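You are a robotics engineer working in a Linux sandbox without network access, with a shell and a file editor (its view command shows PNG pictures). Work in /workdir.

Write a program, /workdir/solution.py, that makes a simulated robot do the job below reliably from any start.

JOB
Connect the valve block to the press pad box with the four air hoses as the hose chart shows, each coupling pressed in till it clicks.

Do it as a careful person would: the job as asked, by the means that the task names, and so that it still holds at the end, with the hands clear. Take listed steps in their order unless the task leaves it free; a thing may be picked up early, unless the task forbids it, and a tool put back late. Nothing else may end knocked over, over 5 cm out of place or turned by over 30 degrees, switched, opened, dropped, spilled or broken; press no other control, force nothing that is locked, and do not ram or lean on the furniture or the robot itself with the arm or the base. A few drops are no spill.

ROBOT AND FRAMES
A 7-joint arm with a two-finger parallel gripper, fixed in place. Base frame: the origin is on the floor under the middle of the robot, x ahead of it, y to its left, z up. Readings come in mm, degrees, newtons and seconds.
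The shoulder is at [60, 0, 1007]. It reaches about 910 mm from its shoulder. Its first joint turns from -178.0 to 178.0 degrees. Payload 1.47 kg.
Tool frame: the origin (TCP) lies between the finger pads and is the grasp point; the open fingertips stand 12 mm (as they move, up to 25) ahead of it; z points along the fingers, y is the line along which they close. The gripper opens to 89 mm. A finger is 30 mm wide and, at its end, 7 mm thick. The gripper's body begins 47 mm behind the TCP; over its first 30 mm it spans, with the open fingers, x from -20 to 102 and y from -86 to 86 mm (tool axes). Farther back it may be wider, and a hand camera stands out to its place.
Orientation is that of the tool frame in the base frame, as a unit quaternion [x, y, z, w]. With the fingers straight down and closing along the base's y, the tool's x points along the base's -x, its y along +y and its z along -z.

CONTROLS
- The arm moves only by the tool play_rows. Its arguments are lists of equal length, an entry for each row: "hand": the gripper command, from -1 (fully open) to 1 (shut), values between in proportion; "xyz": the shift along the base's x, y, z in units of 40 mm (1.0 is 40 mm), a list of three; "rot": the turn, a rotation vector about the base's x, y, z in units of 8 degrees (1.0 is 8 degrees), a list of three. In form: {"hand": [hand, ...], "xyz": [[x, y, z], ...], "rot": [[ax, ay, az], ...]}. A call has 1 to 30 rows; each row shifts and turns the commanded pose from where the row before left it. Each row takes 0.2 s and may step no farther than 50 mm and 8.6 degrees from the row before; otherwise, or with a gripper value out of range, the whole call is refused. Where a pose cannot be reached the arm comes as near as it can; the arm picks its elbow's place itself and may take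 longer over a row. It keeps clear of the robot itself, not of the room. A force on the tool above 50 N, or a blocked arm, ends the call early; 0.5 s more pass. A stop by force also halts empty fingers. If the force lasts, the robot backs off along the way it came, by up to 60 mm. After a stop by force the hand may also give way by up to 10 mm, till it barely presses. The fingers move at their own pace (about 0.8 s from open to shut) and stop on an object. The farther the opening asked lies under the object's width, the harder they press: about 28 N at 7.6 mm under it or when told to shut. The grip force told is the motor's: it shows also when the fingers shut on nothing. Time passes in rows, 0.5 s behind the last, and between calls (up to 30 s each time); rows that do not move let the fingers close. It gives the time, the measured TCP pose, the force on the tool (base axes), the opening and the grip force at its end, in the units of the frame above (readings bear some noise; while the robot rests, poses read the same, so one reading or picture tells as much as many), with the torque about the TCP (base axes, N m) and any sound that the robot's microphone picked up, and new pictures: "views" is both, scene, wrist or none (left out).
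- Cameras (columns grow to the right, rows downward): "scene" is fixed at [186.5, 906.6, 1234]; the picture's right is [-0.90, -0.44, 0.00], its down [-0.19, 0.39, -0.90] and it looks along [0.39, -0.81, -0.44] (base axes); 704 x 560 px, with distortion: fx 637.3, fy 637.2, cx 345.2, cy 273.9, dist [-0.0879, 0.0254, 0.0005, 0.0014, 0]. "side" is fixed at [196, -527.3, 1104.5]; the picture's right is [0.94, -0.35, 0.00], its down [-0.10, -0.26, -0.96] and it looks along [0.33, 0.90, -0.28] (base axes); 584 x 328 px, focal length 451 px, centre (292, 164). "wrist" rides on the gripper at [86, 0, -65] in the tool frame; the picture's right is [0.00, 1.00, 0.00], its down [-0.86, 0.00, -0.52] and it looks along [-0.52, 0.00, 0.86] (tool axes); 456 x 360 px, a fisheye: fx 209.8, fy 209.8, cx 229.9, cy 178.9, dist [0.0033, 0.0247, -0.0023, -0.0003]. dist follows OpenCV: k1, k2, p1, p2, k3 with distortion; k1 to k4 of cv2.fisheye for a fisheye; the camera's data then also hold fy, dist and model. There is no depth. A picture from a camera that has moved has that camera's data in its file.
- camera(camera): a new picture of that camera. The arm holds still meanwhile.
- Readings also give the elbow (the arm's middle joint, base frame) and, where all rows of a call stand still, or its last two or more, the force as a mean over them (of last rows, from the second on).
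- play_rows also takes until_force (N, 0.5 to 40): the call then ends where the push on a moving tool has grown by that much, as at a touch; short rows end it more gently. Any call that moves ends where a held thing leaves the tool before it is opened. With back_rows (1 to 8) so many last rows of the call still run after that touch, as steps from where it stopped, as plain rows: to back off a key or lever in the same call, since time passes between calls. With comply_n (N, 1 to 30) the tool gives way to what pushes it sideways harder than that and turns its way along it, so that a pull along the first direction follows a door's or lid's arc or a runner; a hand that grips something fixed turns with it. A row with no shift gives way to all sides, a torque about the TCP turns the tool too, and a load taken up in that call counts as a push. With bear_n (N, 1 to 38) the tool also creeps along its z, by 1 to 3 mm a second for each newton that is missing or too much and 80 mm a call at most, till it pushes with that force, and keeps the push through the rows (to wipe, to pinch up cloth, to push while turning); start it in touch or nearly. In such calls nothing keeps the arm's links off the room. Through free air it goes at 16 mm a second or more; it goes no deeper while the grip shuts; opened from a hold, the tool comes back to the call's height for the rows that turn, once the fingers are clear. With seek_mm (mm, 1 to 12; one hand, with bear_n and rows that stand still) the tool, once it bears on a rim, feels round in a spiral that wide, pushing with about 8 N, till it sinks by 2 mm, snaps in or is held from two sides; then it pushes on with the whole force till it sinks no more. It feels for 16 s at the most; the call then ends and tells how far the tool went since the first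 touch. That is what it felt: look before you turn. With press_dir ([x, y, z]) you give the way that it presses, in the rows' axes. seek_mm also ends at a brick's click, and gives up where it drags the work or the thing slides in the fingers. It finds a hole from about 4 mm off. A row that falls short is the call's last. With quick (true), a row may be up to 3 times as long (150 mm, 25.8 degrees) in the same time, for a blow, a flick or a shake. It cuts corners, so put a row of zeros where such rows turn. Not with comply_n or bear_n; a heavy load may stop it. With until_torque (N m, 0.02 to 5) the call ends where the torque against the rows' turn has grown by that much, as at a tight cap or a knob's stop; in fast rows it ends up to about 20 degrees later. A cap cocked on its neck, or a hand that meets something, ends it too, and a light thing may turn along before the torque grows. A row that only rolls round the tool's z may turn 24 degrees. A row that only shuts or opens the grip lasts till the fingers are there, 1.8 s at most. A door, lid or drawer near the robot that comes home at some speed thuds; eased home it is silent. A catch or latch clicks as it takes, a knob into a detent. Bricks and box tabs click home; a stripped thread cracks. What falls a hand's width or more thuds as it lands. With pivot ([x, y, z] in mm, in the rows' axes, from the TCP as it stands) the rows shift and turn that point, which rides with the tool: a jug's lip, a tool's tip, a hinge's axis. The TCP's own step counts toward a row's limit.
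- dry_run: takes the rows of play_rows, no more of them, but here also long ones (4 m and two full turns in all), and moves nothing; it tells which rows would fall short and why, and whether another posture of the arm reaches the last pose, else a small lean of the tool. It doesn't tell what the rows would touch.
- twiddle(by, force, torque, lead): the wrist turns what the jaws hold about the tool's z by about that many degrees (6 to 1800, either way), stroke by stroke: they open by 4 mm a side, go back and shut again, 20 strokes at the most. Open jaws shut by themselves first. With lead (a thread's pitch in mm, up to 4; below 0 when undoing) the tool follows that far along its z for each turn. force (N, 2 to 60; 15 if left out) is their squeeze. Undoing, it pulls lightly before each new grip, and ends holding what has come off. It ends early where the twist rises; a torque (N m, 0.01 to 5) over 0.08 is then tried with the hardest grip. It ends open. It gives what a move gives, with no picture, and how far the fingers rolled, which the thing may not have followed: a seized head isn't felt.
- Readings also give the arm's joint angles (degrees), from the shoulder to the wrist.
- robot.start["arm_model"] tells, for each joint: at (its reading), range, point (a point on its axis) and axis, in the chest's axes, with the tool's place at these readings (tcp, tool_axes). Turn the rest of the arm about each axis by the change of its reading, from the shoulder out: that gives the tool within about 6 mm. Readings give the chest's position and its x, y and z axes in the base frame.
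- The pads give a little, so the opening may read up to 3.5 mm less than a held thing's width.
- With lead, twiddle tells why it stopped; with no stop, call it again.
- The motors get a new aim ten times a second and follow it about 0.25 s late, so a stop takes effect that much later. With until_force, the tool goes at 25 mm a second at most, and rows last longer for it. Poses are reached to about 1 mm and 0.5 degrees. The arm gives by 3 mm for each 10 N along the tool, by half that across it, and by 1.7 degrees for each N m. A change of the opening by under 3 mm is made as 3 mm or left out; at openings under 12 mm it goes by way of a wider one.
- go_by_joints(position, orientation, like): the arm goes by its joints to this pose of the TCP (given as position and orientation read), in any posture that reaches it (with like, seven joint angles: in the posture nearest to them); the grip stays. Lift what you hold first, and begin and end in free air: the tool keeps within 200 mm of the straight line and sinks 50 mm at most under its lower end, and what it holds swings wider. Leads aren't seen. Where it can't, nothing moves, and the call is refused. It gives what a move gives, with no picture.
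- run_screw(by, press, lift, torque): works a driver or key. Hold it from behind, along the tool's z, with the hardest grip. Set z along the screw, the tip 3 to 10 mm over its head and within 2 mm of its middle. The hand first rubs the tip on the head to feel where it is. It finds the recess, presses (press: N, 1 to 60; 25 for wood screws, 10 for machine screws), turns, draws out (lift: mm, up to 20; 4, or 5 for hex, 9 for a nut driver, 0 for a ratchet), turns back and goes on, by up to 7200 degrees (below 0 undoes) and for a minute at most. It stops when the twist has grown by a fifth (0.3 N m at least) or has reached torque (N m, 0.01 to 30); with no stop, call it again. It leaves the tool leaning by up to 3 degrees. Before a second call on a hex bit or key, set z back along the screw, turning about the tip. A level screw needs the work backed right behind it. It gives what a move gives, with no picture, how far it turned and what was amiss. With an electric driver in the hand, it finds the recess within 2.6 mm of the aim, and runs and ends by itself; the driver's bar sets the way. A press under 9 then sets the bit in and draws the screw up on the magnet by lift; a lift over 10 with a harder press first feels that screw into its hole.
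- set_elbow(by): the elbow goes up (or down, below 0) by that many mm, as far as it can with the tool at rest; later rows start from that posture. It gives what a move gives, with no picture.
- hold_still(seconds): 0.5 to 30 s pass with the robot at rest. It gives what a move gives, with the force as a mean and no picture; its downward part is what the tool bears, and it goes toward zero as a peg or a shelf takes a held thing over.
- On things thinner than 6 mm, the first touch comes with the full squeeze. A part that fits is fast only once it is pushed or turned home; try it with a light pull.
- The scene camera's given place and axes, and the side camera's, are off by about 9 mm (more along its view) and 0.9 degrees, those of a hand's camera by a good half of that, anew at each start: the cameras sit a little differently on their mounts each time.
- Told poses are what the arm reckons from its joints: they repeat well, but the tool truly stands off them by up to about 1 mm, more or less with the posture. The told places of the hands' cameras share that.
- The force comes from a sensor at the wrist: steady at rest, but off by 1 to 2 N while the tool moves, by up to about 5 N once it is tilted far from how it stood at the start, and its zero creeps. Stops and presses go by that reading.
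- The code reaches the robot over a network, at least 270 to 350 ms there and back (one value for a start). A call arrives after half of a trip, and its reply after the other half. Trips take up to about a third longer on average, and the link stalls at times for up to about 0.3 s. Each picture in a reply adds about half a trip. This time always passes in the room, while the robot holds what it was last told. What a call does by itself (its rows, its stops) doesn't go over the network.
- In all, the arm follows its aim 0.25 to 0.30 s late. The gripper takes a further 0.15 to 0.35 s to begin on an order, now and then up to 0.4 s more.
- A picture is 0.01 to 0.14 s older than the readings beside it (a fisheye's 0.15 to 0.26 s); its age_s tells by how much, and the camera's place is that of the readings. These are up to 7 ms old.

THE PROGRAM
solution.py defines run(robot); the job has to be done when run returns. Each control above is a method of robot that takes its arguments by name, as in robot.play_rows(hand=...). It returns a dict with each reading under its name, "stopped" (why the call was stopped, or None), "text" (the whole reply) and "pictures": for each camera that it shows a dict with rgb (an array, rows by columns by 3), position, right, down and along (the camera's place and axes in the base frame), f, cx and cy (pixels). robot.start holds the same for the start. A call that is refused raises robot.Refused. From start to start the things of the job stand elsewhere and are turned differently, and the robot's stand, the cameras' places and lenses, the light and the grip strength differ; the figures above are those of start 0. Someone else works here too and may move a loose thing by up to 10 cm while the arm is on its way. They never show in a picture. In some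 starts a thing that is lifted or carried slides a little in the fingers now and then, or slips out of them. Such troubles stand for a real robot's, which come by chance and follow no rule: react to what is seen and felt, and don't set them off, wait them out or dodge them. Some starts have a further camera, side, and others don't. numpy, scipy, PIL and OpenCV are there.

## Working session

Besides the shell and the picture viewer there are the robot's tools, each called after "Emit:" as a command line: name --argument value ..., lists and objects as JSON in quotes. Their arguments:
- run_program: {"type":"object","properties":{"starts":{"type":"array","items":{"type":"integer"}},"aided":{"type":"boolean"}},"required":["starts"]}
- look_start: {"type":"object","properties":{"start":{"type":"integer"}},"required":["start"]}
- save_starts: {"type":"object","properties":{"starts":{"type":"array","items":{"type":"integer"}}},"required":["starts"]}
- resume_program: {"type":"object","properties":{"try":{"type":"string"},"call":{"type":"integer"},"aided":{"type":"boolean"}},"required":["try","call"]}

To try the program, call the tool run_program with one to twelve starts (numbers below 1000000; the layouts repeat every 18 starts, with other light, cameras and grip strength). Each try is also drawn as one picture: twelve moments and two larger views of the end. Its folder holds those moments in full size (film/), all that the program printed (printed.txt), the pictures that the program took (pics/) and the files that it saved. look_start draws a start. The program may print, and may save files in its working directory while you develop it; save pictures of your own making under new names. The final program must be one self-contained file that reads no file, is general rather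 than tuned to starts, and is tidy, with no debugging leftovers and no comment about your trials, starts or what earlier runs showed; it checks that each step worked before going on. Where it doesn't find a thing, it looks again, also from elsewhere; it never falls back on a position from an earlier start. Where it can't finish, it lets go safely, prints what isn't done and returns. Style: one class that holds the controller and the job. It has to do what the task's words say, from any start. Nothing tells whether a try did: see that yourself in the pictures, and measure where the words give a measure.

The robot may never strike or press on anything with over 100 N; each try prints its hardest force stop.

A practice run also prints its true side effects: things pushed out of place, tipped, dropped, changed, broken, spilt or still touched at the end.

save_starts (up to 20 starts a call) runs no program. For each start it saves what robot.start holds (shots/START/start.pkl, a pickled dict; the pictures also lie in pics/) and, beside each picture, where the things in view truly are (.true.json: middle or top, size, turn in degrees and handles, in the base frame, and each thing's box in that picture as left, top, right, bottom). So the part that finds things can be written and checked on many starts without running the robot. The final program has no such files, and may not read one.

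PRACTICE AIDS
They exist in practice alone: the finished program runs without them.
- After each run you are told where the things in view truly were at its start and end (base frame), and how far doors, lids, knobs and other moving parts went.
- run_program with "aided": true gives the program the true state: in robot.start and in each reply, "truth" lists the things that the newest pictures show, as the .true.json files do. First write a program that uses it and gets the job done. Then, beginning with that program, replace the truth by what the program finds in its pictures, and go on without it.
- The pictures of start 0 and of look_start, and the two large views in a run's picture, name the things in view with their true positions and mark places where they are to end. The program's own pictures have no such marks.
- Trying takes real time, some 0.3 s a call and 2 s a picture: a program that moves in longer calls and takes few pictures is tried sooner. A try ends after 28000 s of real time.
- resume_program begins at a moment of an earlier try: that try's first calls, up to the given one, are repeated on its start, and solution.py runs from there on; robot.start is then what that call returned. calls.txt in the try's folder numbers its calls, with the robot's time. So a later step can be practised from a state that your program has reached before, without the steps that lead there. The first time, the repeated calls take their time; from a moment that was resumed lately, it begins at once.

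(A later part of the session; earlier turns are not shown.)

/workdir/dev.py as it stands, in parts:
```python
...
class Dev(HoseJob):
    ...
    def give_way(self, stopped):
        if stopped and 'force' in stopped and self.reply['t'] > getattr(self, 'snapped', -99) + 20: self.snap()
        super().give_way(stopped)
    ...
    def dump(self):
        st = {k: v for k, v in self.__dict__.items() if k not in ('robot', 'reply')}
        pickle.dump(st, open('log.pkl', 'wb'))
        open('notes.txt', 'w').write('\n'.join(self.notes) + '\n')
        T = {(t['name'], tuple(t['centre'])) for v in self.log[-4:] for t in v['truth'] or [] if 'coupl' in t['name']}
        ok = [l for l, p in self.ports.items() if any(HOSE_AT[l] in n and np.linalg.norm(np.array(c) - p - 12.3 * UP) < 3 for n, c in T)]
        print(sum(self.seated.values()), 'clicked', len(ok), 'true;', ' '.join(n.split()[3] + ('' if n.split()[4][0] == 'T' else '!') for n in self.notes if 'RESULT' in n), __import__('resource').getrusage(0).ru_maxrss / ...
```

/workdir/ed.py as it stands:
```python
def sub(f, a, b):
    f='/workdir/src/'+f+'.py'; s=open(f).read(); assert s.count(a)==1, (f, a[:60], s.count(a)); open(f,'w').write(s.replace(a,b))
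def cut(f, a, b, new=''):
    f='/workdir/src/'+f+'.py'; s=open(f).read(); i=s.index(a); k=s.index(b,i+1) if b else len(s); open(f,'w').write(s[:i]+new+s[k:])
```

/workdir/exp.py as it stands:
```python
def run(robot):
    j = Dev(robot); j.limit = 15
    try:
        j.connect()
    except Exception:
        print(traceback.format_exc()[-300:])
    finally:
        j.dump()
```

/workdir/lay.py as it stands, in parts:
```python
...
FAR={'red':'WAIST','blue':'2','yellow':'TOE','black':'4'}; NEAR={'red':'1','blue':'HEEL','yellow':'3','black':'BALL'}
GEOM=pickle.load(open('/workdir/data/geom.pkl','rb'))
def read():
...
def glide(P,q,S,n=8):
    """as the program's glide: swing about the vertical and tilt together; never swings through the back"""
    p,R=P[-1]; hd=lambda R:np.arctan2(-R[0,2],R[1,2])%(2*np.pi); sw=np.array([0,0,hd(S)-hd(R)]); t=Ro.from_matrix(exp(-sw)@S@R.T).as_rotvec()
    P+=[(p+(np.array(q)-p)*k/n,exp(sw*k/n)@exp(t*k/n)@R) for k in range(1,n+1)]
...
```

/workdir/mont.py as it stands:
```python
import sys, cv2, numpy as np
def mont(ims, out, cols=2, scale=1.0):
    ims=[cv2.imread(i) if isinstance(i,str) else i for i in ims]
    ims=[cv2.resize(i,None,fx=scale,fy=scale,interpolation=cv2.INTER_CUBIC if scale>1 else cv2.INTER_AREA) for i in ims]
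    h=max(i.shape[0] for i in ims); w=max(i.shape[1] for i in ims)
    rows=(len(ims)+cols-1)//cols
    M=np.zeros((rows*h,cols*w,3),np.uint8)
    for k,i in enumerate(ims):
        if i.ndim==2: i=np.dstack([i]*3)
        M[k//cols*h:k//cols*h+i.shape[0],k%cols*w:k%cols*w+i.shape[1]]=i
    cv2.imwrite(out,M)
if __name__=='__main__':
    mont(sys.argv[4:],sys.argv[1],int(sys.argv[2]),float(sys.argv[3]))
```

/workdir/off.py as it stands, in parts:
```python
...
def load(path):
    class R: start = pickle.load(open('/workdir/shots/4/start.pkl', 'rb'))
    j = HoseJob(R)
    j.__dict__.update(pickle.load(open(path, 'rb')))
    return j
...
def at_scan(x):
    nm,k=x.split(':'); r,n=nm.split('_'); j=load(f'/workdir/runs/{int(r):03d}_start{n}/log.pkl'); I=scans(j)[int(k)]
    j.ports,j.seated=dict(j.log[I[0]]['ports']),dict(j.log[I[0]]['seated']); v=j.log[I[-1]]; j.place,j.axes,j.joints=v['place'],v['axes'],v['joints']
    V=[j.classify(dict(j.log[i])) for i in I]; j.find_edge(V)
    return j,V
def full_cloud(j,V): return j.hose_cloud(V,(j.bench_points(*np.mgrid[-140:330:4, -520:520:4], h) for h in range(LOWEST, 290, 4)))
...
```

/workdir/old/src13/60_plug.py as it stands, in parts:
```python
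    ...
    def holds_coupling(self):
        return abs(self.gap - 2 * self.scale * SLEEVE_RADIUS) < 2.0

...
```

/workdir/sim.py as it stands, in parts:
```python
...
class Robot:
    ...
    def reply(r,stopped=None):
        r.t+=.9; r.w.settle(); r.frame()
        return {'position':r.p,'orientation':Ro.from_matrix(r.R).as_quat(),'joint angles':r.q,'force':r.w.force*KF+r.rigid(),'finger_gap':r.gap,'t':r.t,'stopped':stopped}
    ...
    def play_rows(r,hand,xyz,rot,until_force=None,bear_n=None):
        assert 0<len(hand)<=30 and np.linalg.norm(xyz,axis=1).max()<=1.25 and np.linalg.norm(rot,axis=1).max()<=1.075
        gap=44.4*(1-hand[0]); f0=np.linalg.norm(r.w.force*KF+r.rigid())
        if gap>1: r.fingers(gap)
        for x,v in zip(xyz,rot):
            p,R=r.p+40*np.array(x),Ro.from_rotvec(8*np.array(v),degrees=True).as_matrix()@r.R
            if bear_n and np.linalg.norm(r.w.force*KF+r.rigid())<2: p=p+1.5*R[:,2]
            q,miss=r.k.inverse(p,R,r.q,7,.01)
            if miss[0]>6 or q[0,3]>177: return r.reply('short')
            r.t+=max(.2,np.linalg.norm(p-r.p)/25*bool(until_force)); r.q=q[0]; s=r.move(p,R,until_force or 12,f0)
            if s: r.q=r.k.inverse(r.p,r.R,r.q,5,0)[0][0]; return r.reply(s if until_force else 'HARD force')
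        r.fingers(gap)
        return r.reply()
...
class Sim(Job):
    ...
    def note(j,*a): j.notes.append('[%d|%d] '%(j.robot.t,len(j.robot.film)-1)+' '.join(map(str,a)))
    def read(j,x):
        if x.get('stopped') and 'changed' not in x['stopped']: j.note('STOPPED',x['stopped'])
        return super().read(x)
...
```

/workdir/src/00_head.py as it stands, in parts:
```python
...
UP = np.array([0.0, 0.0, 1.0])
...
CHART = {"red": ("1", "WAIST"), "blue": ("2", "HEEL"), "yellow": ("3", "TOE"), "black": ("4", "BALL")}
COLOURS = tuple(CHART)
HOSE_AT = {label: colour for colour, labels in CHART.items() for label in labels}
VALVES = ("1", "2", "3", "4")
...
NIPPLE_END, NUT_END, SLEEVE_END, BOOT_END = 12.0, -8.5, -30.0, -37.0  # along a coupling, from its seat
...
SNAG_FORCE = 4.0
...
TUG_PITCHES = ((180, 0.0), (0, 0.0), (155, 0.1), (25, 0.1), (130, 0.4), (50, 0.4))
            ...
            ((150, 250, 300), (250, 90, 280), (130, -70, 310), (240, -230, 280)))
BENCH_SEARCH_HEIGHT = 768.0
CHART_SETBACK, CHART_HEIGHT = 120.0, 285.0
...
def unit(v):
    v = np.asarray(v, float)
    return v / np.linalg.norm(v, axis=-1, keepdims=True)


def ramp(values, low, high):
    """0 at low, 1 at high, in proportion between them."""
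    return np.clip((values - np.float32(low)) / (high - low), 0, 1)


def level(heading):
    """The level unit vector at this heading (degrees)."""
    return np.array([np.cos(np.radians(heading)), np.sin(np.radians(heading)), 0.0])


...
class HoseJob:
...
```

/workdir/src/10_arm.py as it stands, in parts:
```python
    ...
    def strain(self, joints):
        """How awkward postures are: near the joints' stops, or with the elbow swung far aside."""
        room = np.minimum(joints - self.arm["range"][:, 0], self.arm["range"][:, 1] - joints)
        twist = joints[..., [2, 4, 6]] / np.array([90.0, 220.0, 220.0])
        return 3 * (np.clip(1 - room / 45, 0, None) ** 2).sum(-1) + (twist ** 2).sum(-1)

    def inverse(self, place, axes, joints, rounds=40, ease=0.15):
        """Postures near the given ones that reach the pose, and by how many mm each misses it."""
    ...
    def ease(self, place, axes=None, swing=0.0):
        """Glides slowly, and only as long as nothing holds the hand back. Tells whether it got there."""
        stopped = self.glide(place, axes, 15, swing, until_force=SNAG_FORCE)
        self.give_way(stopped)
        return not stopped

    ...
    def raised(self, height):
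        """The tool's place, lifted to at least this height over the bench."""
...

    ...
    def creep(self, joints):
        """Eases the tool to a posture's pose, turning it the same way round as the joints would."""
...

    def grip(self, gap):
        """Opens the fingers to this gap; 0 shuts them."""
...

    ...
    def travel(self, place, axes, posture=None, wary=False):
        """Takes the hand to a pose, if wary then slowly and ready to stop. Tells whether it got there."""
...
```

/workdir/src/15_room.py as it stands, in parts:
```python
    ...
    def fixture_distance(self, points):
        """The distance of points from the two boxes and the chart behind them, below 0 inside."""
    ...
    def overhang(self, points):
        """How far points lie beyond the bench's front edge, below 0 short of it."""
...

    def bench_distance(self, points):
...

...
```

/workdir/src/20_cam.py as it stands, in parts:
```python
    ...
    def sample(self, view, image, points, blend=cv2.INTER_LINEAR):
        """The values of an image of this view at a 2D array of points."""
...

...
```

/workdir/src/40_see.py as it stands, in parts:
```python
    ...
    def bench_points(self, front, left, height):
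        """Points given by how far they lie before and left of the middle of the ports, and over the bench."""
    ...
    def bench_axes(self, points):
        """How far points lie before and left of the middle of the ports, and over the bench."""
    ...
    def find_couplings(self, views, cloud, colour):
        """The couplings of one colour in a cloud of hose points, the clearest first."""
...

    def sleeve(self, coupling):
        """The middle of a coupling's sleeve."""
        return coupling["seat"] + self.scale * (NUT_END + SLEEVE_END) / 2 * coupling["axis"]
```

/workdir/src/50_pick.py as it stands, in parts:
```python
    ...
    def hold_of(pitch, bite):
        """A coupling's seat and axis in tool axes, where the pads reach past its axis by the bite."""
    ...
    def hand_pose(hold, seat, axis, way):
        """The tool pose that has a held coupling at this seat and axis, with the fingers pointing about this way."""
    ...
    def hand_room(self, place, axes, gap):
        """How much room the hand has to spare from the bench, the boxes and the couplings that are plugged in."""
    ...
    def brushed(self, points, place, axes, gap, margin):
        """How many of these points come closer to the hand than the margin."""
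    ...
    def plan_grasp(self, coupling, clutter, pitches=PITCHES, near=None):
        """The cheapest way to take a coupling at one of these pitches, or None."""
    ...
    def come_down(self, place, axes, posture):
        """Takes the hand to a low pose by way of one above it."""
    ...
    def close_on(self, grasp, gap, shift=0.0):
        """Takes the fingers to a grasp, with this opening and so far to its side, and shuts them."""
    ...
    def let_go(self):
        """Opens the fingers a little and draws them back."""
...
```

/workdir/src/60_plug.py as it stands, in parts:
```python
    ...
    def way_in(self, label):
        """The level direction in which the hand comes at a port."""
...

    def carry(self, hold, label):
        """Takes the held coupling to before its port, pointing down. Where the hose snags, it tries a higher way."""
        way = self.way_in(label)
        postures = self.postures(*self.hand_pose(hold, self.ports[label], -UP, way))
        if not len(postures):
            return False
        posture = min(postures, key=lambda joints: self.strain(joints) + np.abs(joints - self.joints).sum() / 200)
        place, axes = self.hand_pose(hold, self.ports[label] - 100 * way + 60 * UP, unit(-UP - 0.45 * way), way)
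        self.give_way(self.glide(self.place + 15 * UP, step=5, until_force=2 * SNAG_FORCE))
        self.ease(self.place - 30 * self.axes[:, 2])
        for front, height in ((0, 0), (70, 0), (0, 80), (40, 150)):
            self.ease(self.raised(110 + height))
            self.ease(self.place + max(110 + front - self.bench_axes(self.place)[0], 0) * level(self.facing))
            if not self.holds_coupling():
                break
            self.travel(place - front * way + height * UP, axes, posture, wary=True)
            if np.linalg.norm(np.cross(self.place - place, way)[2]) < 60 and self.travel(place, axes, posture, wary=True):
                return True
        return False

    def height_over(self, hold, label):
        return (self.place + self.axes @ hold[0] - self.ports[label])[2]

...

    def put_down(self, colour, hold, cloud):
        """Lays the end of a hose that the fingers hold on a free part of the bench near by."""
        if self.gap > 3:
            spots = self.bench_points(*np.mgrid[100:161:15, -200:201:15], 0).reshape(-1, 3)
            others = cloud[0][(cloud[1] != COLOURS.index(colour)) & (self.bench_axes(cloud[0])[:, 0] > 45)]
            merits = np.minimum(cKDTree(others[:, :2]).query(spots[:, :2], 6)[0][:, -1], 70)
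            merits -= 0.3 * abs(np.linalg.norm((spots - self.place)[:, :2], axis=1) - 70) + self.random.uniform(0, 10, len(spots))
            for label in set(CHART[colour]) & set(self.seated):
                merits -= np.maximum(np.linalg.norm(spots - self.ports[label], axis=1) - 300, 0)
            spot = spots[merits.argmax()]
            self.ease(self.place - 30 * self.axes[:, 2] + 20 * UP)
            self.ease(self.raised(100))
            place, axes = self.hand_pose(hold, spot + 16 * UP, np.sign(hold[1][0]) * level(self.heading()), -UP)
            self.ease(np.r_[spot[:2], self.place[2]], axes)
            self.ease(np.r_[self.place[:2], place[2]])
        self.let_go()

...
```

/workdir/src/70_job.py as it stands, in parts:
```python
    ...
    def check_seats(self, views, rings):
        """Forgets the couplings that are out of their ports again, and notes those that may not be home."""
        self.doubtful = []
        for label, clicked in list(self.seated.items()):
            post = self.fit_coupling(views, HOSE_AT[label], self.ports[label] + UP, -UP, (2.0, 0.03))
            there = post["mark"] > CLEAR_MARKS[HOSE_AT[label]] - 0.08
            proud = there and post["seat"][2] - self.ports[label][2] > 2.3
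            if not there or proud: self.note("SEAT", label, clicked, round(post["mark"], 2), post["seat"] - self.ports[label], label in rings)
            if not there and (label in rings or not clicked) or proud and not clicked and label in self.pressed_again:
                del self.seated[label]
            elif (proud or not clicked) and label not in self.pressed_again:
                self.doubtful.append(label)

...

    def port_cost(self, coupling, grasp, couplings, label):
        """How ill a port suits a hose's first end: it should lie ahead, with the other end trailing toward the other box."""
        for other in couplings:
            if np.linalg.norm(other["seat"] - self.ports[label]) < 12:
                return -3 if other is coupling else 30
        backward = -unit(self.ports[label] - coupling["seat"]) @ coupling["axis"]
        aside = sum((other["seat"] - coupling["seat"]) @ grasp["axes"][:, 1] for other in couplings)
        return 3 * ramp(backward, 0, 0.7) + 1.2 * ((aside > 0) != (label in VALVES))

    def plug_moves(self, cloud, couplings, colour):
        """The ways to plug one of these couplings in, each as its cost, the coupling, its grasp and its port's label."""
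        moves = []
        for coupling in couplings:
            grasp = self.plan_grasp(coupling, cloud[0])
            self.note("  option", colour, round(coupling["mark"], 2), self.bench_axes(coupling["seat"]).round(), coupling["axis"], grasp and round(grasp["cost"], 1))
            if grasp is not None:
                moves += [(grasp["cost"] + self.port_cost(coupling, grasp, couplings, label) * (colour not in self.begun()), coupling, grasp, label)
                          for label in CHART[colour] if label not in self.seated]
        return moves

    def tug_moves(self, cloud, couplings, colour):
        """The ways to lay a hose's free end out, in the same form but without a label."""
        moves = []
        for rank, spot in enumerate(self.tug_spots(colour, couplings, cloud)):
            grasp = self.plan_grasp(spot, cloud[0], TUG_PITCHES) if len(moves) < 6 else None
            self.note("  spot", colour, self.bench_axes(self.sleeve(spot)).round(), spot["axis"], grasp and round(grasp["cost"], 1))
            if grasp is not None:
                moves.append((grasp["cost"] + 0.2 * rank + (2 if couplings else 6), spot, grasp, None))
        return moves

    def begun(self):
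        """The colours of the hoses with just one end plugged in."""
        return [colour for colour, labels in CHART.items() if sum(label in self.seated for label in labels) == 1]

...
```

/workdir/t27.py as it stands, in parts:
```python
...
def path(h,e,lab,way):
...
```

```bash
cd /workdir && python - <<'E'
from ed import *
sub('40_see','''    def sleeve(self, coupling):''','''    def course(self, coupling, cloud):
        """Points 15 mm apart along the hose behind a coupling, as far as it can be followed."""
        points = cloud[0][cloud[1] == COLOURS.index(coupling["colour"])]
        line, ahead = [coupling["seat"] + BOOT_END * coupling["axis"]], -coupling["axis"]
        for _ in range(24):
            offsets = points - line[-1]
            ways = unit(offsets[abs(np.linalg.norm(offsets, axis=1) - 19) < 10])
            ways = ways[ways @ ahead > 0.5]
            if not len(ways):
                break
            way = ahead
            for _ in range(3):
                way = unit(np.exp(30 * (ways @ way - 1)) @ ways)
            line.append(line[-1] + 15 * way)
            ahead = unit(ahead + 2 * way)
        return np.array(line)

    def sleeve(self, coupling):''')
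E
cat > t33.py <<'E'
from off import *
HoseJob.note=lambda *a:None
import os
if not os.path.exists('data/first.pkl'):
    D={}
    for x in '16_0 16_1 16_2 16_3 16_4 15_5 16_6 16_7 16_9 16_10'.split():
        j,V=at_scan(x+':0'); cl=full_cloud(j,V); D[x]=(cl,{c:j.find_couplings(V,cl,c)[:2] for c in COLOURS})
    pickle.dump(D,open('data/first.pkl','wb'))
ims=[]
for x,(cl,C) in pickle.load(open('data/first.pkl','rb')).items():
    j,V=at_scan(x+':0')
    F,L=np.mgrid[10:290:1.4,430:-430:-1.4]; P=j.bench_points(F,L,4); Wt=[j.sample(v,v['open'],P)/np.linalg.norm(P-v['position'],axis=-1)**10+1e-40 for v in V]
    im=(sum(j.sample(v,v['rgb'],P)*w[...,None] for v,w in zip(V,Wt))/sum(Wt)[...,None]).astype(np.uint8)[...,::-1].copy(); o=''
    for c in COLOURS:
        for i,k in enumerate(sorted(C[c],key=lambda k:j.bench_axes(k['seat'])[0])):
            l=j.course(k,cl); d=np.diff(l,axis=0)/15; o+=' %d/%d'%(np.degrees(np.cross(d[:-1],d[1:])[:,2].sum()),len(l)); B=j.bench_axes(l)
            if i==0:
                for b in B: cv2.circle(im,(int((430-b[1])/1.4),int((b[0]-10)/1.4)),2,(255,255,255),-1)
        o+=' |'
    print(x,o); ims.append(im)
mont(ims[:9],'v/a.png',3)
E
python t33.py
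```

```text
16_0  -132/20 196/25 | -10/15 -15/14 | 167/25 -196/25 | -19/16 110/20 |
16_1  -1/8 -174/25 | -164/25 177/25 | 96/19 -37/17 | -194/25 161/25 |
16_2  176/25 -177/25 | -163/25 179/25 | 98/19 -197/25 | -186/25 117/20 |
16_3  100/20 -2/16 | -178/25 183/25 | 78/19 -188/25 | 17/15 91/18 |
16_4  103/20 -1/22 | -46/17 -6/14 | 115/21 -28/20 | -195/25 210/25 |
15_5  144/21 8/18 | -112/21 175/25 | 101/19 -30/17 | -31/16 0/2 |
16_6  176/25 -179/25 | -182/25 175/25 | -56/20 -27/20 | -175/25 14/7 |
16_7  168/25 -183/25 | -12/15 16/21 | 105/19 -191/25 | -158/23 178/25 |
16_9  -42/17 -13/17 | -46/17 35/17 | 177/25 -194/25 | -185/25 176/24 |
16_10  117/22 2/19 | -172/25 182/25 | -53/17 -32/18 | 203/25 -204/25 |
```

View /workdir/v/a.png

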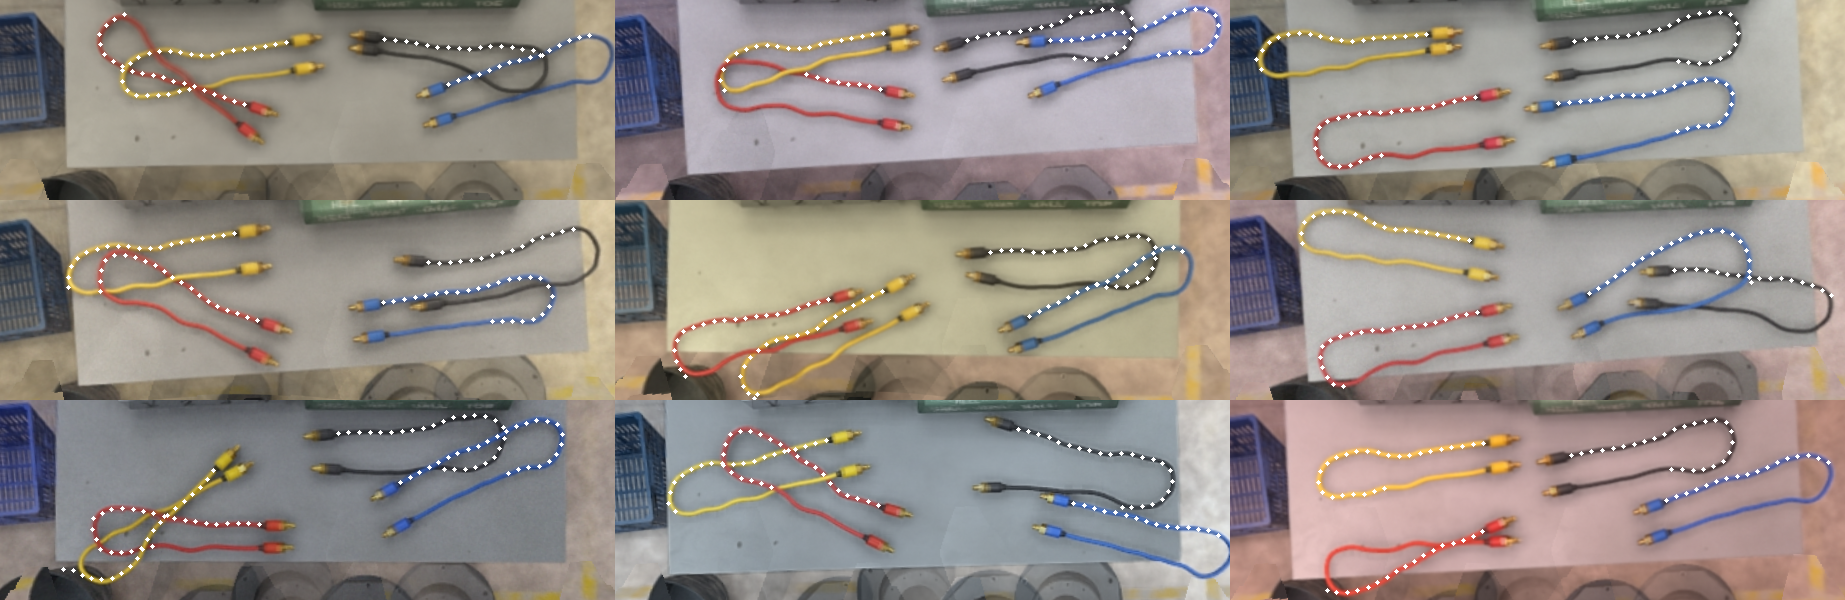

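```bash
sleep 560; cat /tmp/b.txt
```

```text
0 [132. 212. 195.  55.  34. 128. -33. 189.  74.  42.] [23. 39. 39. 19. 14. 23. 37. 39. 19. 16.] [ 0.  0. 13.  4.  0.  1.  3.] 0.41
1 [132. 223. 211.  49.  40. 119. -12. 206.  66.  43.] [25. 27. 43. 18. 14. 25. 36. 41. 20. 13.] [ 0.  0. 10.  4.  0.  0.  3.] 0.28
2 [125. 230. 216.  44.  45. 115.  -4. 210.  66.  46.] [21. 27. 41. 16. 11. 20. 28. 34. 18. 10.] [0. 0. 7. 0. 0. 0. 3.] 0.21
3 [113. 249. 212.  36.  42. 134. -16. 184.  76.  42.] [17. 20. 38. 18. 11. 17. 25. 36. 15. 10.] [0. 1. 9. 8. 0. 0. 3.] 0.35
4 [117. 233. 220.  44.  48. 142. -12. 180.  81.  43.] [14. 21. 38. 14. 10. 17. 22. 40. 16. 10.] [8. 1. 3. 0. 0. 2. 4.] 0.29
```

```bash
cd /workdir && cat /tmp/b.txt | tail -1; python - <<'E'
from ed import *
sub('00_head','''BENCH_SEARCH_HEIGHT''','''# A hose's first end goes by these poses, so that its bend swings back and its other end stays on the bench:
# how far before its port, how far aside toward the hose's other port, how high, and how far turned from the front.
STAGES = ((125, 230, 210, 45), (130, 0, 185, 15))
BENCH_SEARCH_HEIGHT''')
cut('60_plug','    def carry(self','    def height_over','''    def turn_to(self, place, axes, posture):
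        """Eases the tool to a pose, turning it the way round that leads toward this posture."""
        return self.creep(self.inverse(place, axes, posture, 25, 0.05)[0][0])

    def carry(self, hold, label):
        """Takes the held coupling to before its port, pointing down. Where the hose snags, it tries a higher way."""
        way = self.way_in(label)
        postures = self.postures(*self.hand_pose(hold, self.ports[label], -UP, way))
        if not len(postures):
            return False
        posture = min(postures, key=lambda joints: self.strain(joints) + np.abs(joints - self.joints).sum() / 200)
        place, axes = self.hand_pose(hold, self.ports[label] - 100 * way + 60 * UP, unit(-UP - 0.45 * way), way)
        self.give_way(self.glide(self.place + 15 * UP, step=5, until_force=2 * SNAG_FORCE))
        self.ease(self.place - 30 * self.axes[:, 2])
        side, left = 1 if label in VALVES else -1, self.bench_axes(self.ports[label])[1]
        if HOSE_AT[label] not in self.begun():
            for front, aside, height, turn in STAGES:
                spot, axis = self.bench_points(front, left - side * aside, height), unit(level(self.facing - side * turn) - UP)
                self.turn_to(*self.hand_pose(hold, spot, axis, -UP), posture)
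        for front, height in ((0, 0), (70, 0), (0, 80), (40, 150)):
            self.ease(self.raised(110 + height))
            self.ease(self.place + max(110 + front - self.bench_axes(self.place)[0], 0) * level(self.facing))
            if not self.holds_coupling():
                break
            self.turn_to(place - front * way + height * UP, axes, posture)
            if np.linalg.norm(np.cross(self.place - place, way)[2]) < 60 and self.turn_to(place, axes, posture):
                return True
            if self.snag is None and self.travel(place, axes, posture):
                return True
        return False

''')
s=open('src/60_plug.py').read(); a=s.index('    def put_down(')
s=s[:a]+'''    def resting_poses(self, colour, hold, cloud):
        """Tool poses that lay a hose's end on a free part of the bench near by, the best first."""
        seat, axis = self.place + self.axes @ hold[0], self.axes @ hold[1]
        anchors = [self.ports[label] for label in CHART[colour] if label in self.seated]
        mine = (cloud[1] == COLOURS.index(colour)) & (np.linalg.norm(np.cross(cloud[0] - seat, axis), axis=1) < (999 if anchors else 14))
        others = cKDTree(np.vstack([cloud[0][~mine & (self.bench_axes(cloud[0])[:, 0] > 45)], self.middle])[:, :2])
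        poses = []
        for front, left, turn in itertools.product(range(100, 181, 20), range(-200, 201, 20), range(-90, 91, 30)):
            spot, ahead = self.bench_points(front, left, 14), level(self.facing + turn)
            cost = -min(others.query((spot - 20 * ahead)[:2], 6)[0][-1], 45) + self.random.uniform(0, 15)
            cost += 0.25 * abs(np.linalg.norm(spot - seat) - 80) + 25 * np.linalg.norm(ahead - axis)
            cost += sum(0.3 * abs((spot - port) @ unit(self.middle - port) - 190) + 0.2 * abs(turn) for port in anchors)
            poses.append((cost, spot, unit(ahead - 0.15 * UP)))
        return (self.hand_pose(hold, spot, axis, -UP) for _, spot, axis in sorted(poses, key=lambda pose: pose[0]))

    def put_down(self, colour, hold, cloud):
        """Lays the end of a hose that the fingers hold on the open bench. The hold tells where its coupling is."""
        if self.gap > 3:
            poses = self.resting_poses(colour, hold, cloud)
            self.ease(self.place - 30 * self.axes[:, 2] + 20 * UP)
            self.ease(self.raised(80))
            for place, axes in poses:
                if self.hand_room(place, axes, 28) > 3 and self.brushed(self.arches, place, axes, 28, 10) < 3:
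                    joints, miss = self.inverse(place, axes, self.joints, 25, 0.05)
                    if miss[0] < 1:
                        self.turn_to(place + 70 * UP, axes, joints)
                        self.ease(np.r_[self.place[:2], place[2]])
                        break
        self.let_go()

    def stretches(self, colour, cloud):
        """Straight stretches of a hose whose free end does not show, each as a point and the way toward that end."""
        points = cloud[0][cloud[1] == COLOURS.index(colour)]
        fixed = next((self.ports[label] for label in CHART[colour] if label in self.seated), self.middle)
        _, left, height = self.bench_axes(points).T
        remoteness = np.linalg.norm(points - fixed - 60 * UP, axis=1)
        usable = (height > 0) & (height < 160) & (self.fixture_distance(points) > 15) & (abs(left) < 340) & (remoteness > 50)
        usable &= self.overhang(points) < 0
        for i in np.argsort(-remoteness):
            if usable[i]:
                gaps = np.linalg.norm(points - points[i], axis=1)
                near = gaps < 20
                usable &= gaps > 10
                offsets = points[near] - points[near].mean(0)
                _, spreads, ways = np.linalg.svd(offsets / np.sqrt(near.sum()), full_matrices=False)
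                if near.sum() > 11 and spreads[0] > max(8.5, 2 * spreads[1]):
                    yield points[near].mean(0), np.copysign(1, remoteness[near] @ offsets @ ways[0]) * ways[0]
                    usable &= gaps > 25

    def tug_spots(self, colour, couplings, cloud):
        """Places to take a hose by, each in the form of a coupling that lies by its lead behind the real one."""
        spots = [] if couplings else [(*stretch, 130 + 10 * i) for i, stretch in zip(range(6), self.stretches(colour, cloud))]
        for coupling in couplings:
            line = self.course(coupling, cloud)
            spots += [(self.sleeve(coupling) - lead * coupling["axis"], coupling["axis"], lead) for lead in (0, -25)]
            spots += [(line[i], unit(line[i - 1] - line[i + 1]), 18 + 15 * i) for i in range(1, min(len(line) - 1, 9), 2)]
        return [{"colour": colour, "seat": point + max(5 - self.bench_distance(point), 0) * UP + 19 * axis, "axis": axis, "lead": lead}
                for point, axis, lead in spots]

    def tug(self, spot, grasp, cloud):
        """Takes a hose by a stretch near its free end and lays that end out on the open bench."""
        self.grip(30)
        if not self.come_down(grasp["place"] - 90 * grasp["axes"][:, 2], grasp["axes"], grasp["posture"]):
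            return False
        gap = next((gap for gap in (32, 27) if self.hand_room(grasp["place"], grasp["axes"], gap) > 0.5), 21)
        self.note("tug", spot["lead"], self.bench_axes(self.sleeve(spot)), spot["axis"], grasp["pitch"], grasp["roll"], round(grasp["cost"], 1))
        if not self.close_on(grasp, gap) or self.gap < 3:
            self.let_go()
            return False
        seat, axis = grasp["hold"]
        self.put_down(spot["colour"], (seat + spot["lead"] * axis, axis), cloud)
        return True

'''
open('src/60_plug.py','w').write(s)
cut('70_job','    def port_cost(','    def plug_moves','''    def port_cost(self, coupling, grasp, couplings, label, cloud):
        """How ill a port suits a hose's first end.

        The hose stays free of twist where its other leg comes to lie toward the other box. The port should lie
        ahead of the coupling, and the other end should not be about to slip off the bench.
        """
        side = 1 if label in VALVES else -1
        cost = 0.8 * ramp(-side * coupling["axis"] @ level(self.facing - 90), 0, 0.7)
        for other in couplings:
            if np.linalg.norm(other["seat"] - self.ports[label]) < 12:
                return -3 if other is coupling else 30
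            if other is not coupling:
                legs = [self.course(end, cloud)[:13] for end in (coupling, other)]
                aside = sum((0.3 + (i > 8) * 3) * (b - a) for i, (a, b) in enumerate(zip(*legs))) @ grasp["axes"][:, 1]
                cost += 5 * (side * aside < 0) + 1.5 * ramp(self.overhang(other["seat"]), -40, -15)
        return cost + 1.5 * (len(couplings) < 2)

''')
sub('70_job','couplings, label) * (colour','couplings, label, cloud) * (colour')
cut('70_job','        for rank, spot in enumerate(self.tug_spots','    def begun','''        for spot in self.tug_spots(colour, couplings, cloud):
            grasp = self.plan_grasp(spot, cloud[0], TUG_PITCHES)
            self.note("  spot", colour, self.bench_axes(self.sleeve(spot)).round(), spot["axis"], grasp and round(grasp["cost"], 1))
            if grasp is not None:
                moves.append((grasp["cost"] + abs(spot["lead"] - 30) / 100 + (2 if couplings else 5), spot, grasp, None))
        return moves

''')
sub('70_job','''            elif (proud or not clicked) and label not in self.pressed_again:''','''            elif not clicked and label not in self.pressed_again:''')
E
cat ed.py; nohup python sim.py b 0 30 > /tmp/a.txt 2>&1 & sleep 570; cat /tmp/a.txt
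```

```text
4 [117. 233. 220.  44.  48. 142. -12. 180.  81.  43.] [14. 21. 38. 14. 10. 17. 22. 40. 16. 10.] [8. 1. 3. 0. 0. 2. 4.] 0.29
def sub(f, a, b):
    f='/workdir/src/'+f+'.py'; s=open(f).read(); assert s.count(a)==1, (f, a[:60], s.count(a)); open(f,'w').write(s.replace(a,b))
def cut(f, a, b, new=''):
    f='/workdir/src/'+f+'.py'; s=open(f).read(); i=s.index(a); k=s.index(b,i+1) if b else len(s); open(f,'w').write(s[:i]+new+s[k:])
```

```bash
cd /workdir; tail -1 /tmp/b.txt; while pgrep -f sim.py >/dev/null; do sleep 5; done; cat /tmp/a.txt
```

```text
5 [130. 231. 193.  38.  38. 137.  -3. 169.  72.  41.] [11. 20. 43. 12.  8. 15. 23. 36. 15.  8.] [6. 4. 9. 0. 0. 2. 4.] 0.36
0 8 T! 4! 2 H! blu H B! B! W 1 B 4! 4 3 yel T  hb 11 
2 6 T 3 W! W! 4 B W! 2 blu H! blu H! H! H W! W! W! W! W! red W! W! W! red  hb 81 HARD
4 8 4 B W! T 3 2 H W! W! W! W! red W! 1 red red red red W  hb 38 
6 5 T 3! 3! 3 2! 4 B H blu a hose is caught on the hand hb 24 
7 8 T 3 B 4 1 W! W! red W! W 2 H! H  hb 24 
10 7 T 3 B! 2 H B! red red bla B 4 red red red red red red W red red red red red red  hb 26 
12 8 4 B T! T! 2 H 3 T! T! T! T 1 W  hb 30 
18 7 4 B 2 H 3 T! T! T! yel yel T! W T! 1 T! T! T! T! yel T! yel T! yel yel  hb 49 
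19 6 4 B H blu! blu! blu blu 2 T 3 W! W! W! red W! W! red W! W! W! W! W! red red  hb 64 
20 7 T 3 4! 2 blu H W red red red red red red B 4! bla 4 red red red red red red red  hb 23 
23 8 4 B 2 H W 1 3 T! T! T! yel yel yel T! yel yel T! T  hb 23 
25 8 T 3 2 H B! W red 1 B! bla B 4  hb 9 
29 8 3 T 4 B H blu blu blu blu blu blu W 1 blu 2  hb 14 
b done 24 of 30 clean 4 fell 0 moves 13.1 hb 18.1 hard 0.0 cpu 68.1 t 1988.7
```

```bash
cd /workdir; python sv.py b_0 :500 b_12 200:600
```

```text
#57; pick yellow 0.9 [ 54 -11 7.4] [ 0.2 -1. 0. ] 158 0 6.7 0.5 0.0 28 0.0; STOPPED short; HB@120 [ 102 -247 126] [-0.2 -0. -1.1] short; STOPPED short; HB@122 [ 75 -250 102] [-0.1 -0.1 -1.1] short; STOPPED short; HB@123 [ 62 -250 97] [-0.1 -0. -1.2] short; STOPPED short; HB@124 [ 62 -250 97] [0. 0. 0.] short; put down 15; STOPPED short; HB@125 [ 71 -250 109] [-0.1 0. -1.2] short; =yellow TOE False
#189; pick black 0.9 [ 49 -75 7.5] [-0.1 1. 0. ] 158 0 5.2 1.6 12 20 -0.6; HB@223 [ 47 -116 60] [-1.7 -1. 2.2] ; =black 4 False
#272; pick blue 0.9 [ 142 -167 6.8] [-0.5 0.9 -0. ] 158 0 6.7 0.5 1.4 28 -4.8; =blue 2 True
#382; pick blue 0.9 [ 163 -115 5.9] [-0.8 -0.6 -0.2] 158 0 11 0.0 12 20 1.2; gap 18 [0.4 0.8 5.4]; =blue HEEL False
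#448; tug 33 [111 -85 18] [-0.8 -0.6 -0.2] 180 0 0.1; HB@484 [130 -40 35] [-1.1 0. 5.9] ; =blue tug True

=black BALL True
#273; STOPPED short; HB@294 [ 31 111 106] [0. 0. 0.] short; pick yellow 0.9 [69 83 7.4] [ 0. -1. 0.] 158 0 6.7 0.5 0.0 28 0.0; STOPPED short; HB@336 [ 96 -242 120] [-0.1 0.2 -1.2] short; STOPPED short; HB@338 [ 67 -250 94] [-0.1 0.2 -1.2] short; STOPPED short; HB@339 [ 56 -250 92 ] [-0.1 0.2 -1.2] short; STOPPED short; HB@340 [ 56 -250 92 ] [0. 0. 0.] short; put down 15; =yellow TOE False
#396; pick yellow 0.9 [ 102 -178 5.7] [-0.7 -0.6 -0.2] 158 0 11 0.0 0.0 28 0.0; STOPPED short; HB@463 [ 92 -242 119] [-0.2 0.2 -1.2] short; STOPPED short; HB@465 [ 72 -247 102] [-0.2 0.2 -1.2] short; STOPPED short; HB@467 [ 45 -250 93] [-0.2 0.2 -1.2] short; STOPPED short; HB@468 [ 45 -250 93] [0. 0. 0.] short; put down 15; STOPPED short; HB@472 [ 72 -250 126] [0. 0. 0.] short; STOPPED short; HB@474 [ 72 -250 87] [-0.1 0.2 -1.1] short; =yellow TOE False
#536; pick blue 0.9 [ 164 -160 7.4] [-0. 1. 0.] 158 0 6.7 0.6 0.0 28 0.0; 
```

```bash
cd /workdir; cat > t34.py <<'E'
from off import *
np.set_printoptions(precision=0)
G=pickle.load(open('data/geom.pkl','rb')); j=load('runs/016_start0/log.pkl'); hold=j.hold_of(158,6.7)
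for n in (0,5):
    j.__dict__.update(G[n]); lab='TOE'; way=j.way_in(lab); left=j.bench_axes(j.ports[lab])[1]; p=j.ports[lab]
    P=[j.hand_pose(hold,j.bench_points(f,left+a,h),unit(level(j.facing+t)-UP),-UP) for f,a,h,t in STAGES]+[j.hand_pose(hold,p-100*way+60*UP,unit(-UP-.45*way),way),j.hand_pose(hold,p-55*way+35*UP,-UP,way),j.hand_pose(hold,p,-UP,way)]
    for x in P: Q=j.postures(*x); print(n,*[f'{q} {j.strain(q):.1f}'.replace('.  ',' ').replace('. ',' ') for q in Q[:2]])
for t in j.trace:
    if 13<t[6][4]<17 and t[0]<175: print(t[5][3],end='')
E
python t34.py
```

```text
0 [ 29 -3 -1 127 14 36 -31.] 0.0 [-65 29 99 125 -33 41  2.] 1.2
0 [  4 -12 -1 141 12 30 -26.] 0.1 [  57  23 -75 110 -134 -51 123.] 1.4
0 [  4  6 -0 157 -2 -26  1.] 0.6 [ 62 15 -68 154 -35 -30 35.] 1.1
0 [  2 39  2 148 -1 -75 -1.] 1.2
0 [  2 48  1 135 -1 -71 -1.] 0.6
5 [ 17 -19 -2 142 12 36 -27.] 0.1 [  80  22 -86 111 -135 -56 122.] 1.7
5 [-21 -29  5 154 18 35 -33.] 0.5 [ 18 -35 -35 154 -20 35 -5.] 0.6
5 [ -59 -16  55 153 136   9 -124.] 1.5 [  46 -26 -73 153 -134  11 106.] 1.7
5 [-37 39 19 162 -6 -85 -15.] 2.9
5 [-34 48 18 149 -5 -81 -16.] 1.7
[ 38.  45.   1.  86. -24.  61. -51.][ 38.  45.   1.  86. -24.  61. -51.][ 38.  45.   1.  86. -24.  61. -51.][ 38.  44.   1.  86. -24.  62. -52.][ 38.  42.   2.  84. -24.  66. -52.][ 38.  39.   2.  83. -23.  70. -54.][ 40.  33.   3.  93. -23.  67. -50.][ -28.   50.   60.   82.  136.  -73. -143.][-63.  31.  82. 150.  52. -39. -60.][-62.  32.  81. 150.  52. -40. -59.][-44.  62.  56. 147.   8. -79. -50.][-46.  64.  53. 143.   3. -75. -50.][-43.  65.  53. 136.   4. -70. -50.][-42.  67.  52. 135.   4. -71. -51.][-42.  67.  52. 135.   3. -72. -51.][-42.  67.  52. 135.   3. -71. -51.][-42.  67.  52. 135.   3. -72. -50.]
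```

```bash
cd /workdir; python - <<'E'
s=open('sim.py').read()
s=s.replace("            if miss[0]>6 or q[0,3]>177: return r.reply('short')\n","""            if miss[0]>6 or q[0,3]>170:
                q=r.k.postures(p,R)
                if not len(q): return r.reply('short')
""").replace("r.q,7,.01)","r.q,7,.04)")
open('sim.py','w').write(s)
E
python sv.py b_6 :  b_10 500:1100 b_20 500:900 | sed 's/STOPPED short; HB@[0-9]* [^;]*short; /S /g' | cut -c1-400; nohup python sim.py c 0 30 > /tmp/a.txt 2>&1 &
```

```text
refused [ 19 -38 -2.9 157 -8.5 38 14]; #56; pick yellow 0.9 [ 77 112 6.7] [ 0.6 -0.8 -0. ] 158 0 6.7 0.5 2.9 28 6.4; =yellow TOE True
#173; pick yellow 0.9 [81 -5.7 6.6] [-0.8 0.4 -0.4] 158 0 11 0.0 1.3 28 1.6; put down 15; HB@242 [78 47 36] [ 0.2 -0.1 6.1] ; =yellow 3 False
#290; pick yellow 0.9 [97 58 6.5] [-0.7 0.6 -0.4] 158 0 11 0.0 3.8 24 2.2; HB@336 [103 105 130] [ 1. -4.2 -1.5] ; put down 15; =yellow 3 False
#408; pick yellow 0.9 [154 -45 5.5] [-1. 0.1 -0.3] 158 0 11 0.0 1.1 24 2.2; =yellow 3 True
#506; pick blue 0.9 [ 51 -31 6.7] [ 0. 1. -0.1] 158 0 6.7 0.5 1.6 24 -2.2; gap 17 [0. 0. 0.]; =blue 2 False
#590; pick black 0.9 [144 -0.3 6.4] [-0.8 0.7 -0.1] 158 0 6.7 0.5 0.0 28 0.0; =black 4 True
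#705; pick black 0.9 [122 20 6. ] [-0.9 0.3 -0.1] 158 0 8.5 0.1 0.0 28 0.0; =black BALL True
#806; pick blue 0.9 [141 -99 7.3] [-0.2 1. 0. ] 158 0 6.7 0.5 0.0 28 0.0; =blue HEEL True
#934; tug 123 [-94 21 94] [-0.7 -0.1 -0.7] 155 30 0.5; gap 5.5 [0. 0. 0.]; HB@972 [ -6.7 6. 144] [1.7 0.8 0.4] ; HB@975 [-6.7 6. 57] [2.6 6.4 4.1] ; =blue tug True
HB@985 [ 77 23 178] [ 1.5 -2.8 -4. ] ; HB@992 [ 71 -14 134] [ 2.6 -5.4 2.2] ; HB@996 [ 74 -25 144] [ 2.8 -7.4 2.9] ; HB@1003 [ 62 -97 155] [12 0.7 2.3] ; HB@1008 [ 64 -91 162] [ 1.4 1.2 -1.5] ; HB@1016 [ 49 -92 161] [ 1.6 1.7 -2.8] ; HB@1021 [ 51 -67 108] [ 3.9 -1. 0.6] ; HB@1025 [ 53 -72 122] [ 5.7 -1.4 0.4] ; HB@1032 [ 29 -98 115] [-0.6 4.3 0. ] ; HB@1035 [ 47 -95 129] [ 8.7 1.5 -4.6] ; HB@1045 
#522; pick blue 0.9 [186 27 5.5] [-0.9 0.3 -0.3] 158 0 11 0.0 0.5 24 1.1; =blue HEEL True
#616; HB@650 [ 48 -163 114] [2.3 5.5 2.5] ; HB@652 [ 52 -165 113] [2.1 4.8 2.2] ; no views 3 1; not there None; =black BALL False
HB@655 [ 71 -159 133] [ 6.2 -2.6 0. ] ; HB@658 [ 59 -156 135] [2. 4.7 1.6] ; #702; tug -25 [164 55 8.5] [ 0. -1. 0.1] 180 0 0.4; =red tug True
#782; tug -25 [ 87 103 8.8] [ 0.4 -0.9 0.1] 180 0 0.5; =red tug True
#874; tug -25 [ 49 -154 7.4] [0.7 0.7 0. ] 50 0 1.6; =black tug True
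S #997; pick black 0.9 [ 98 -102 7.3] [0.4 0.9 0. ] 158 0 6.7 0.6 0.0 28 0.0; =black BALL True

=blue tug True
S #589; pick blue 0.9 [254 -35 -0.3] [-1. -0.1 -0.1] 151 15 4 2.9 0.0 28 0.0; =blue HEEL True
#684; pick red 0.9 [152 52 7.6] [ 0.1 -1. 0. ] 158 0 6.7 0.5 0.0 28 0.0; =red WAIST True
#838; #865; tug 140 [202 -68 60] [-0.8 0.5 -0.3] 155 0 0.2; gap 8.0 [0. 0. 0.]; HB@895 [127 -78 128] [0. 0. 0.] ; =red tug True
```

```bash
cd /workdir && cat /tmp/a.txt | tail -50 && wc -l src/*.py dev.py exp.py sim.py && ps aux | grep sim.py | head
```

```text
  103 src/00_head.py
  160 src/10_arm.py
   61 src/15_room.py
   33 src/20_cam.py
  136 src/30_ports.py
  220 src/40_see.py
  198 src/50_pick.py
  281 src/60_plug.py
  139 src/70_job.py
   46 dev.py
    8 exp.py
  139 sim.py
 1524 total
agent    29397  0.0  0.0   4320  2700 ?        S    12:25   0:00 grep sim.py
```

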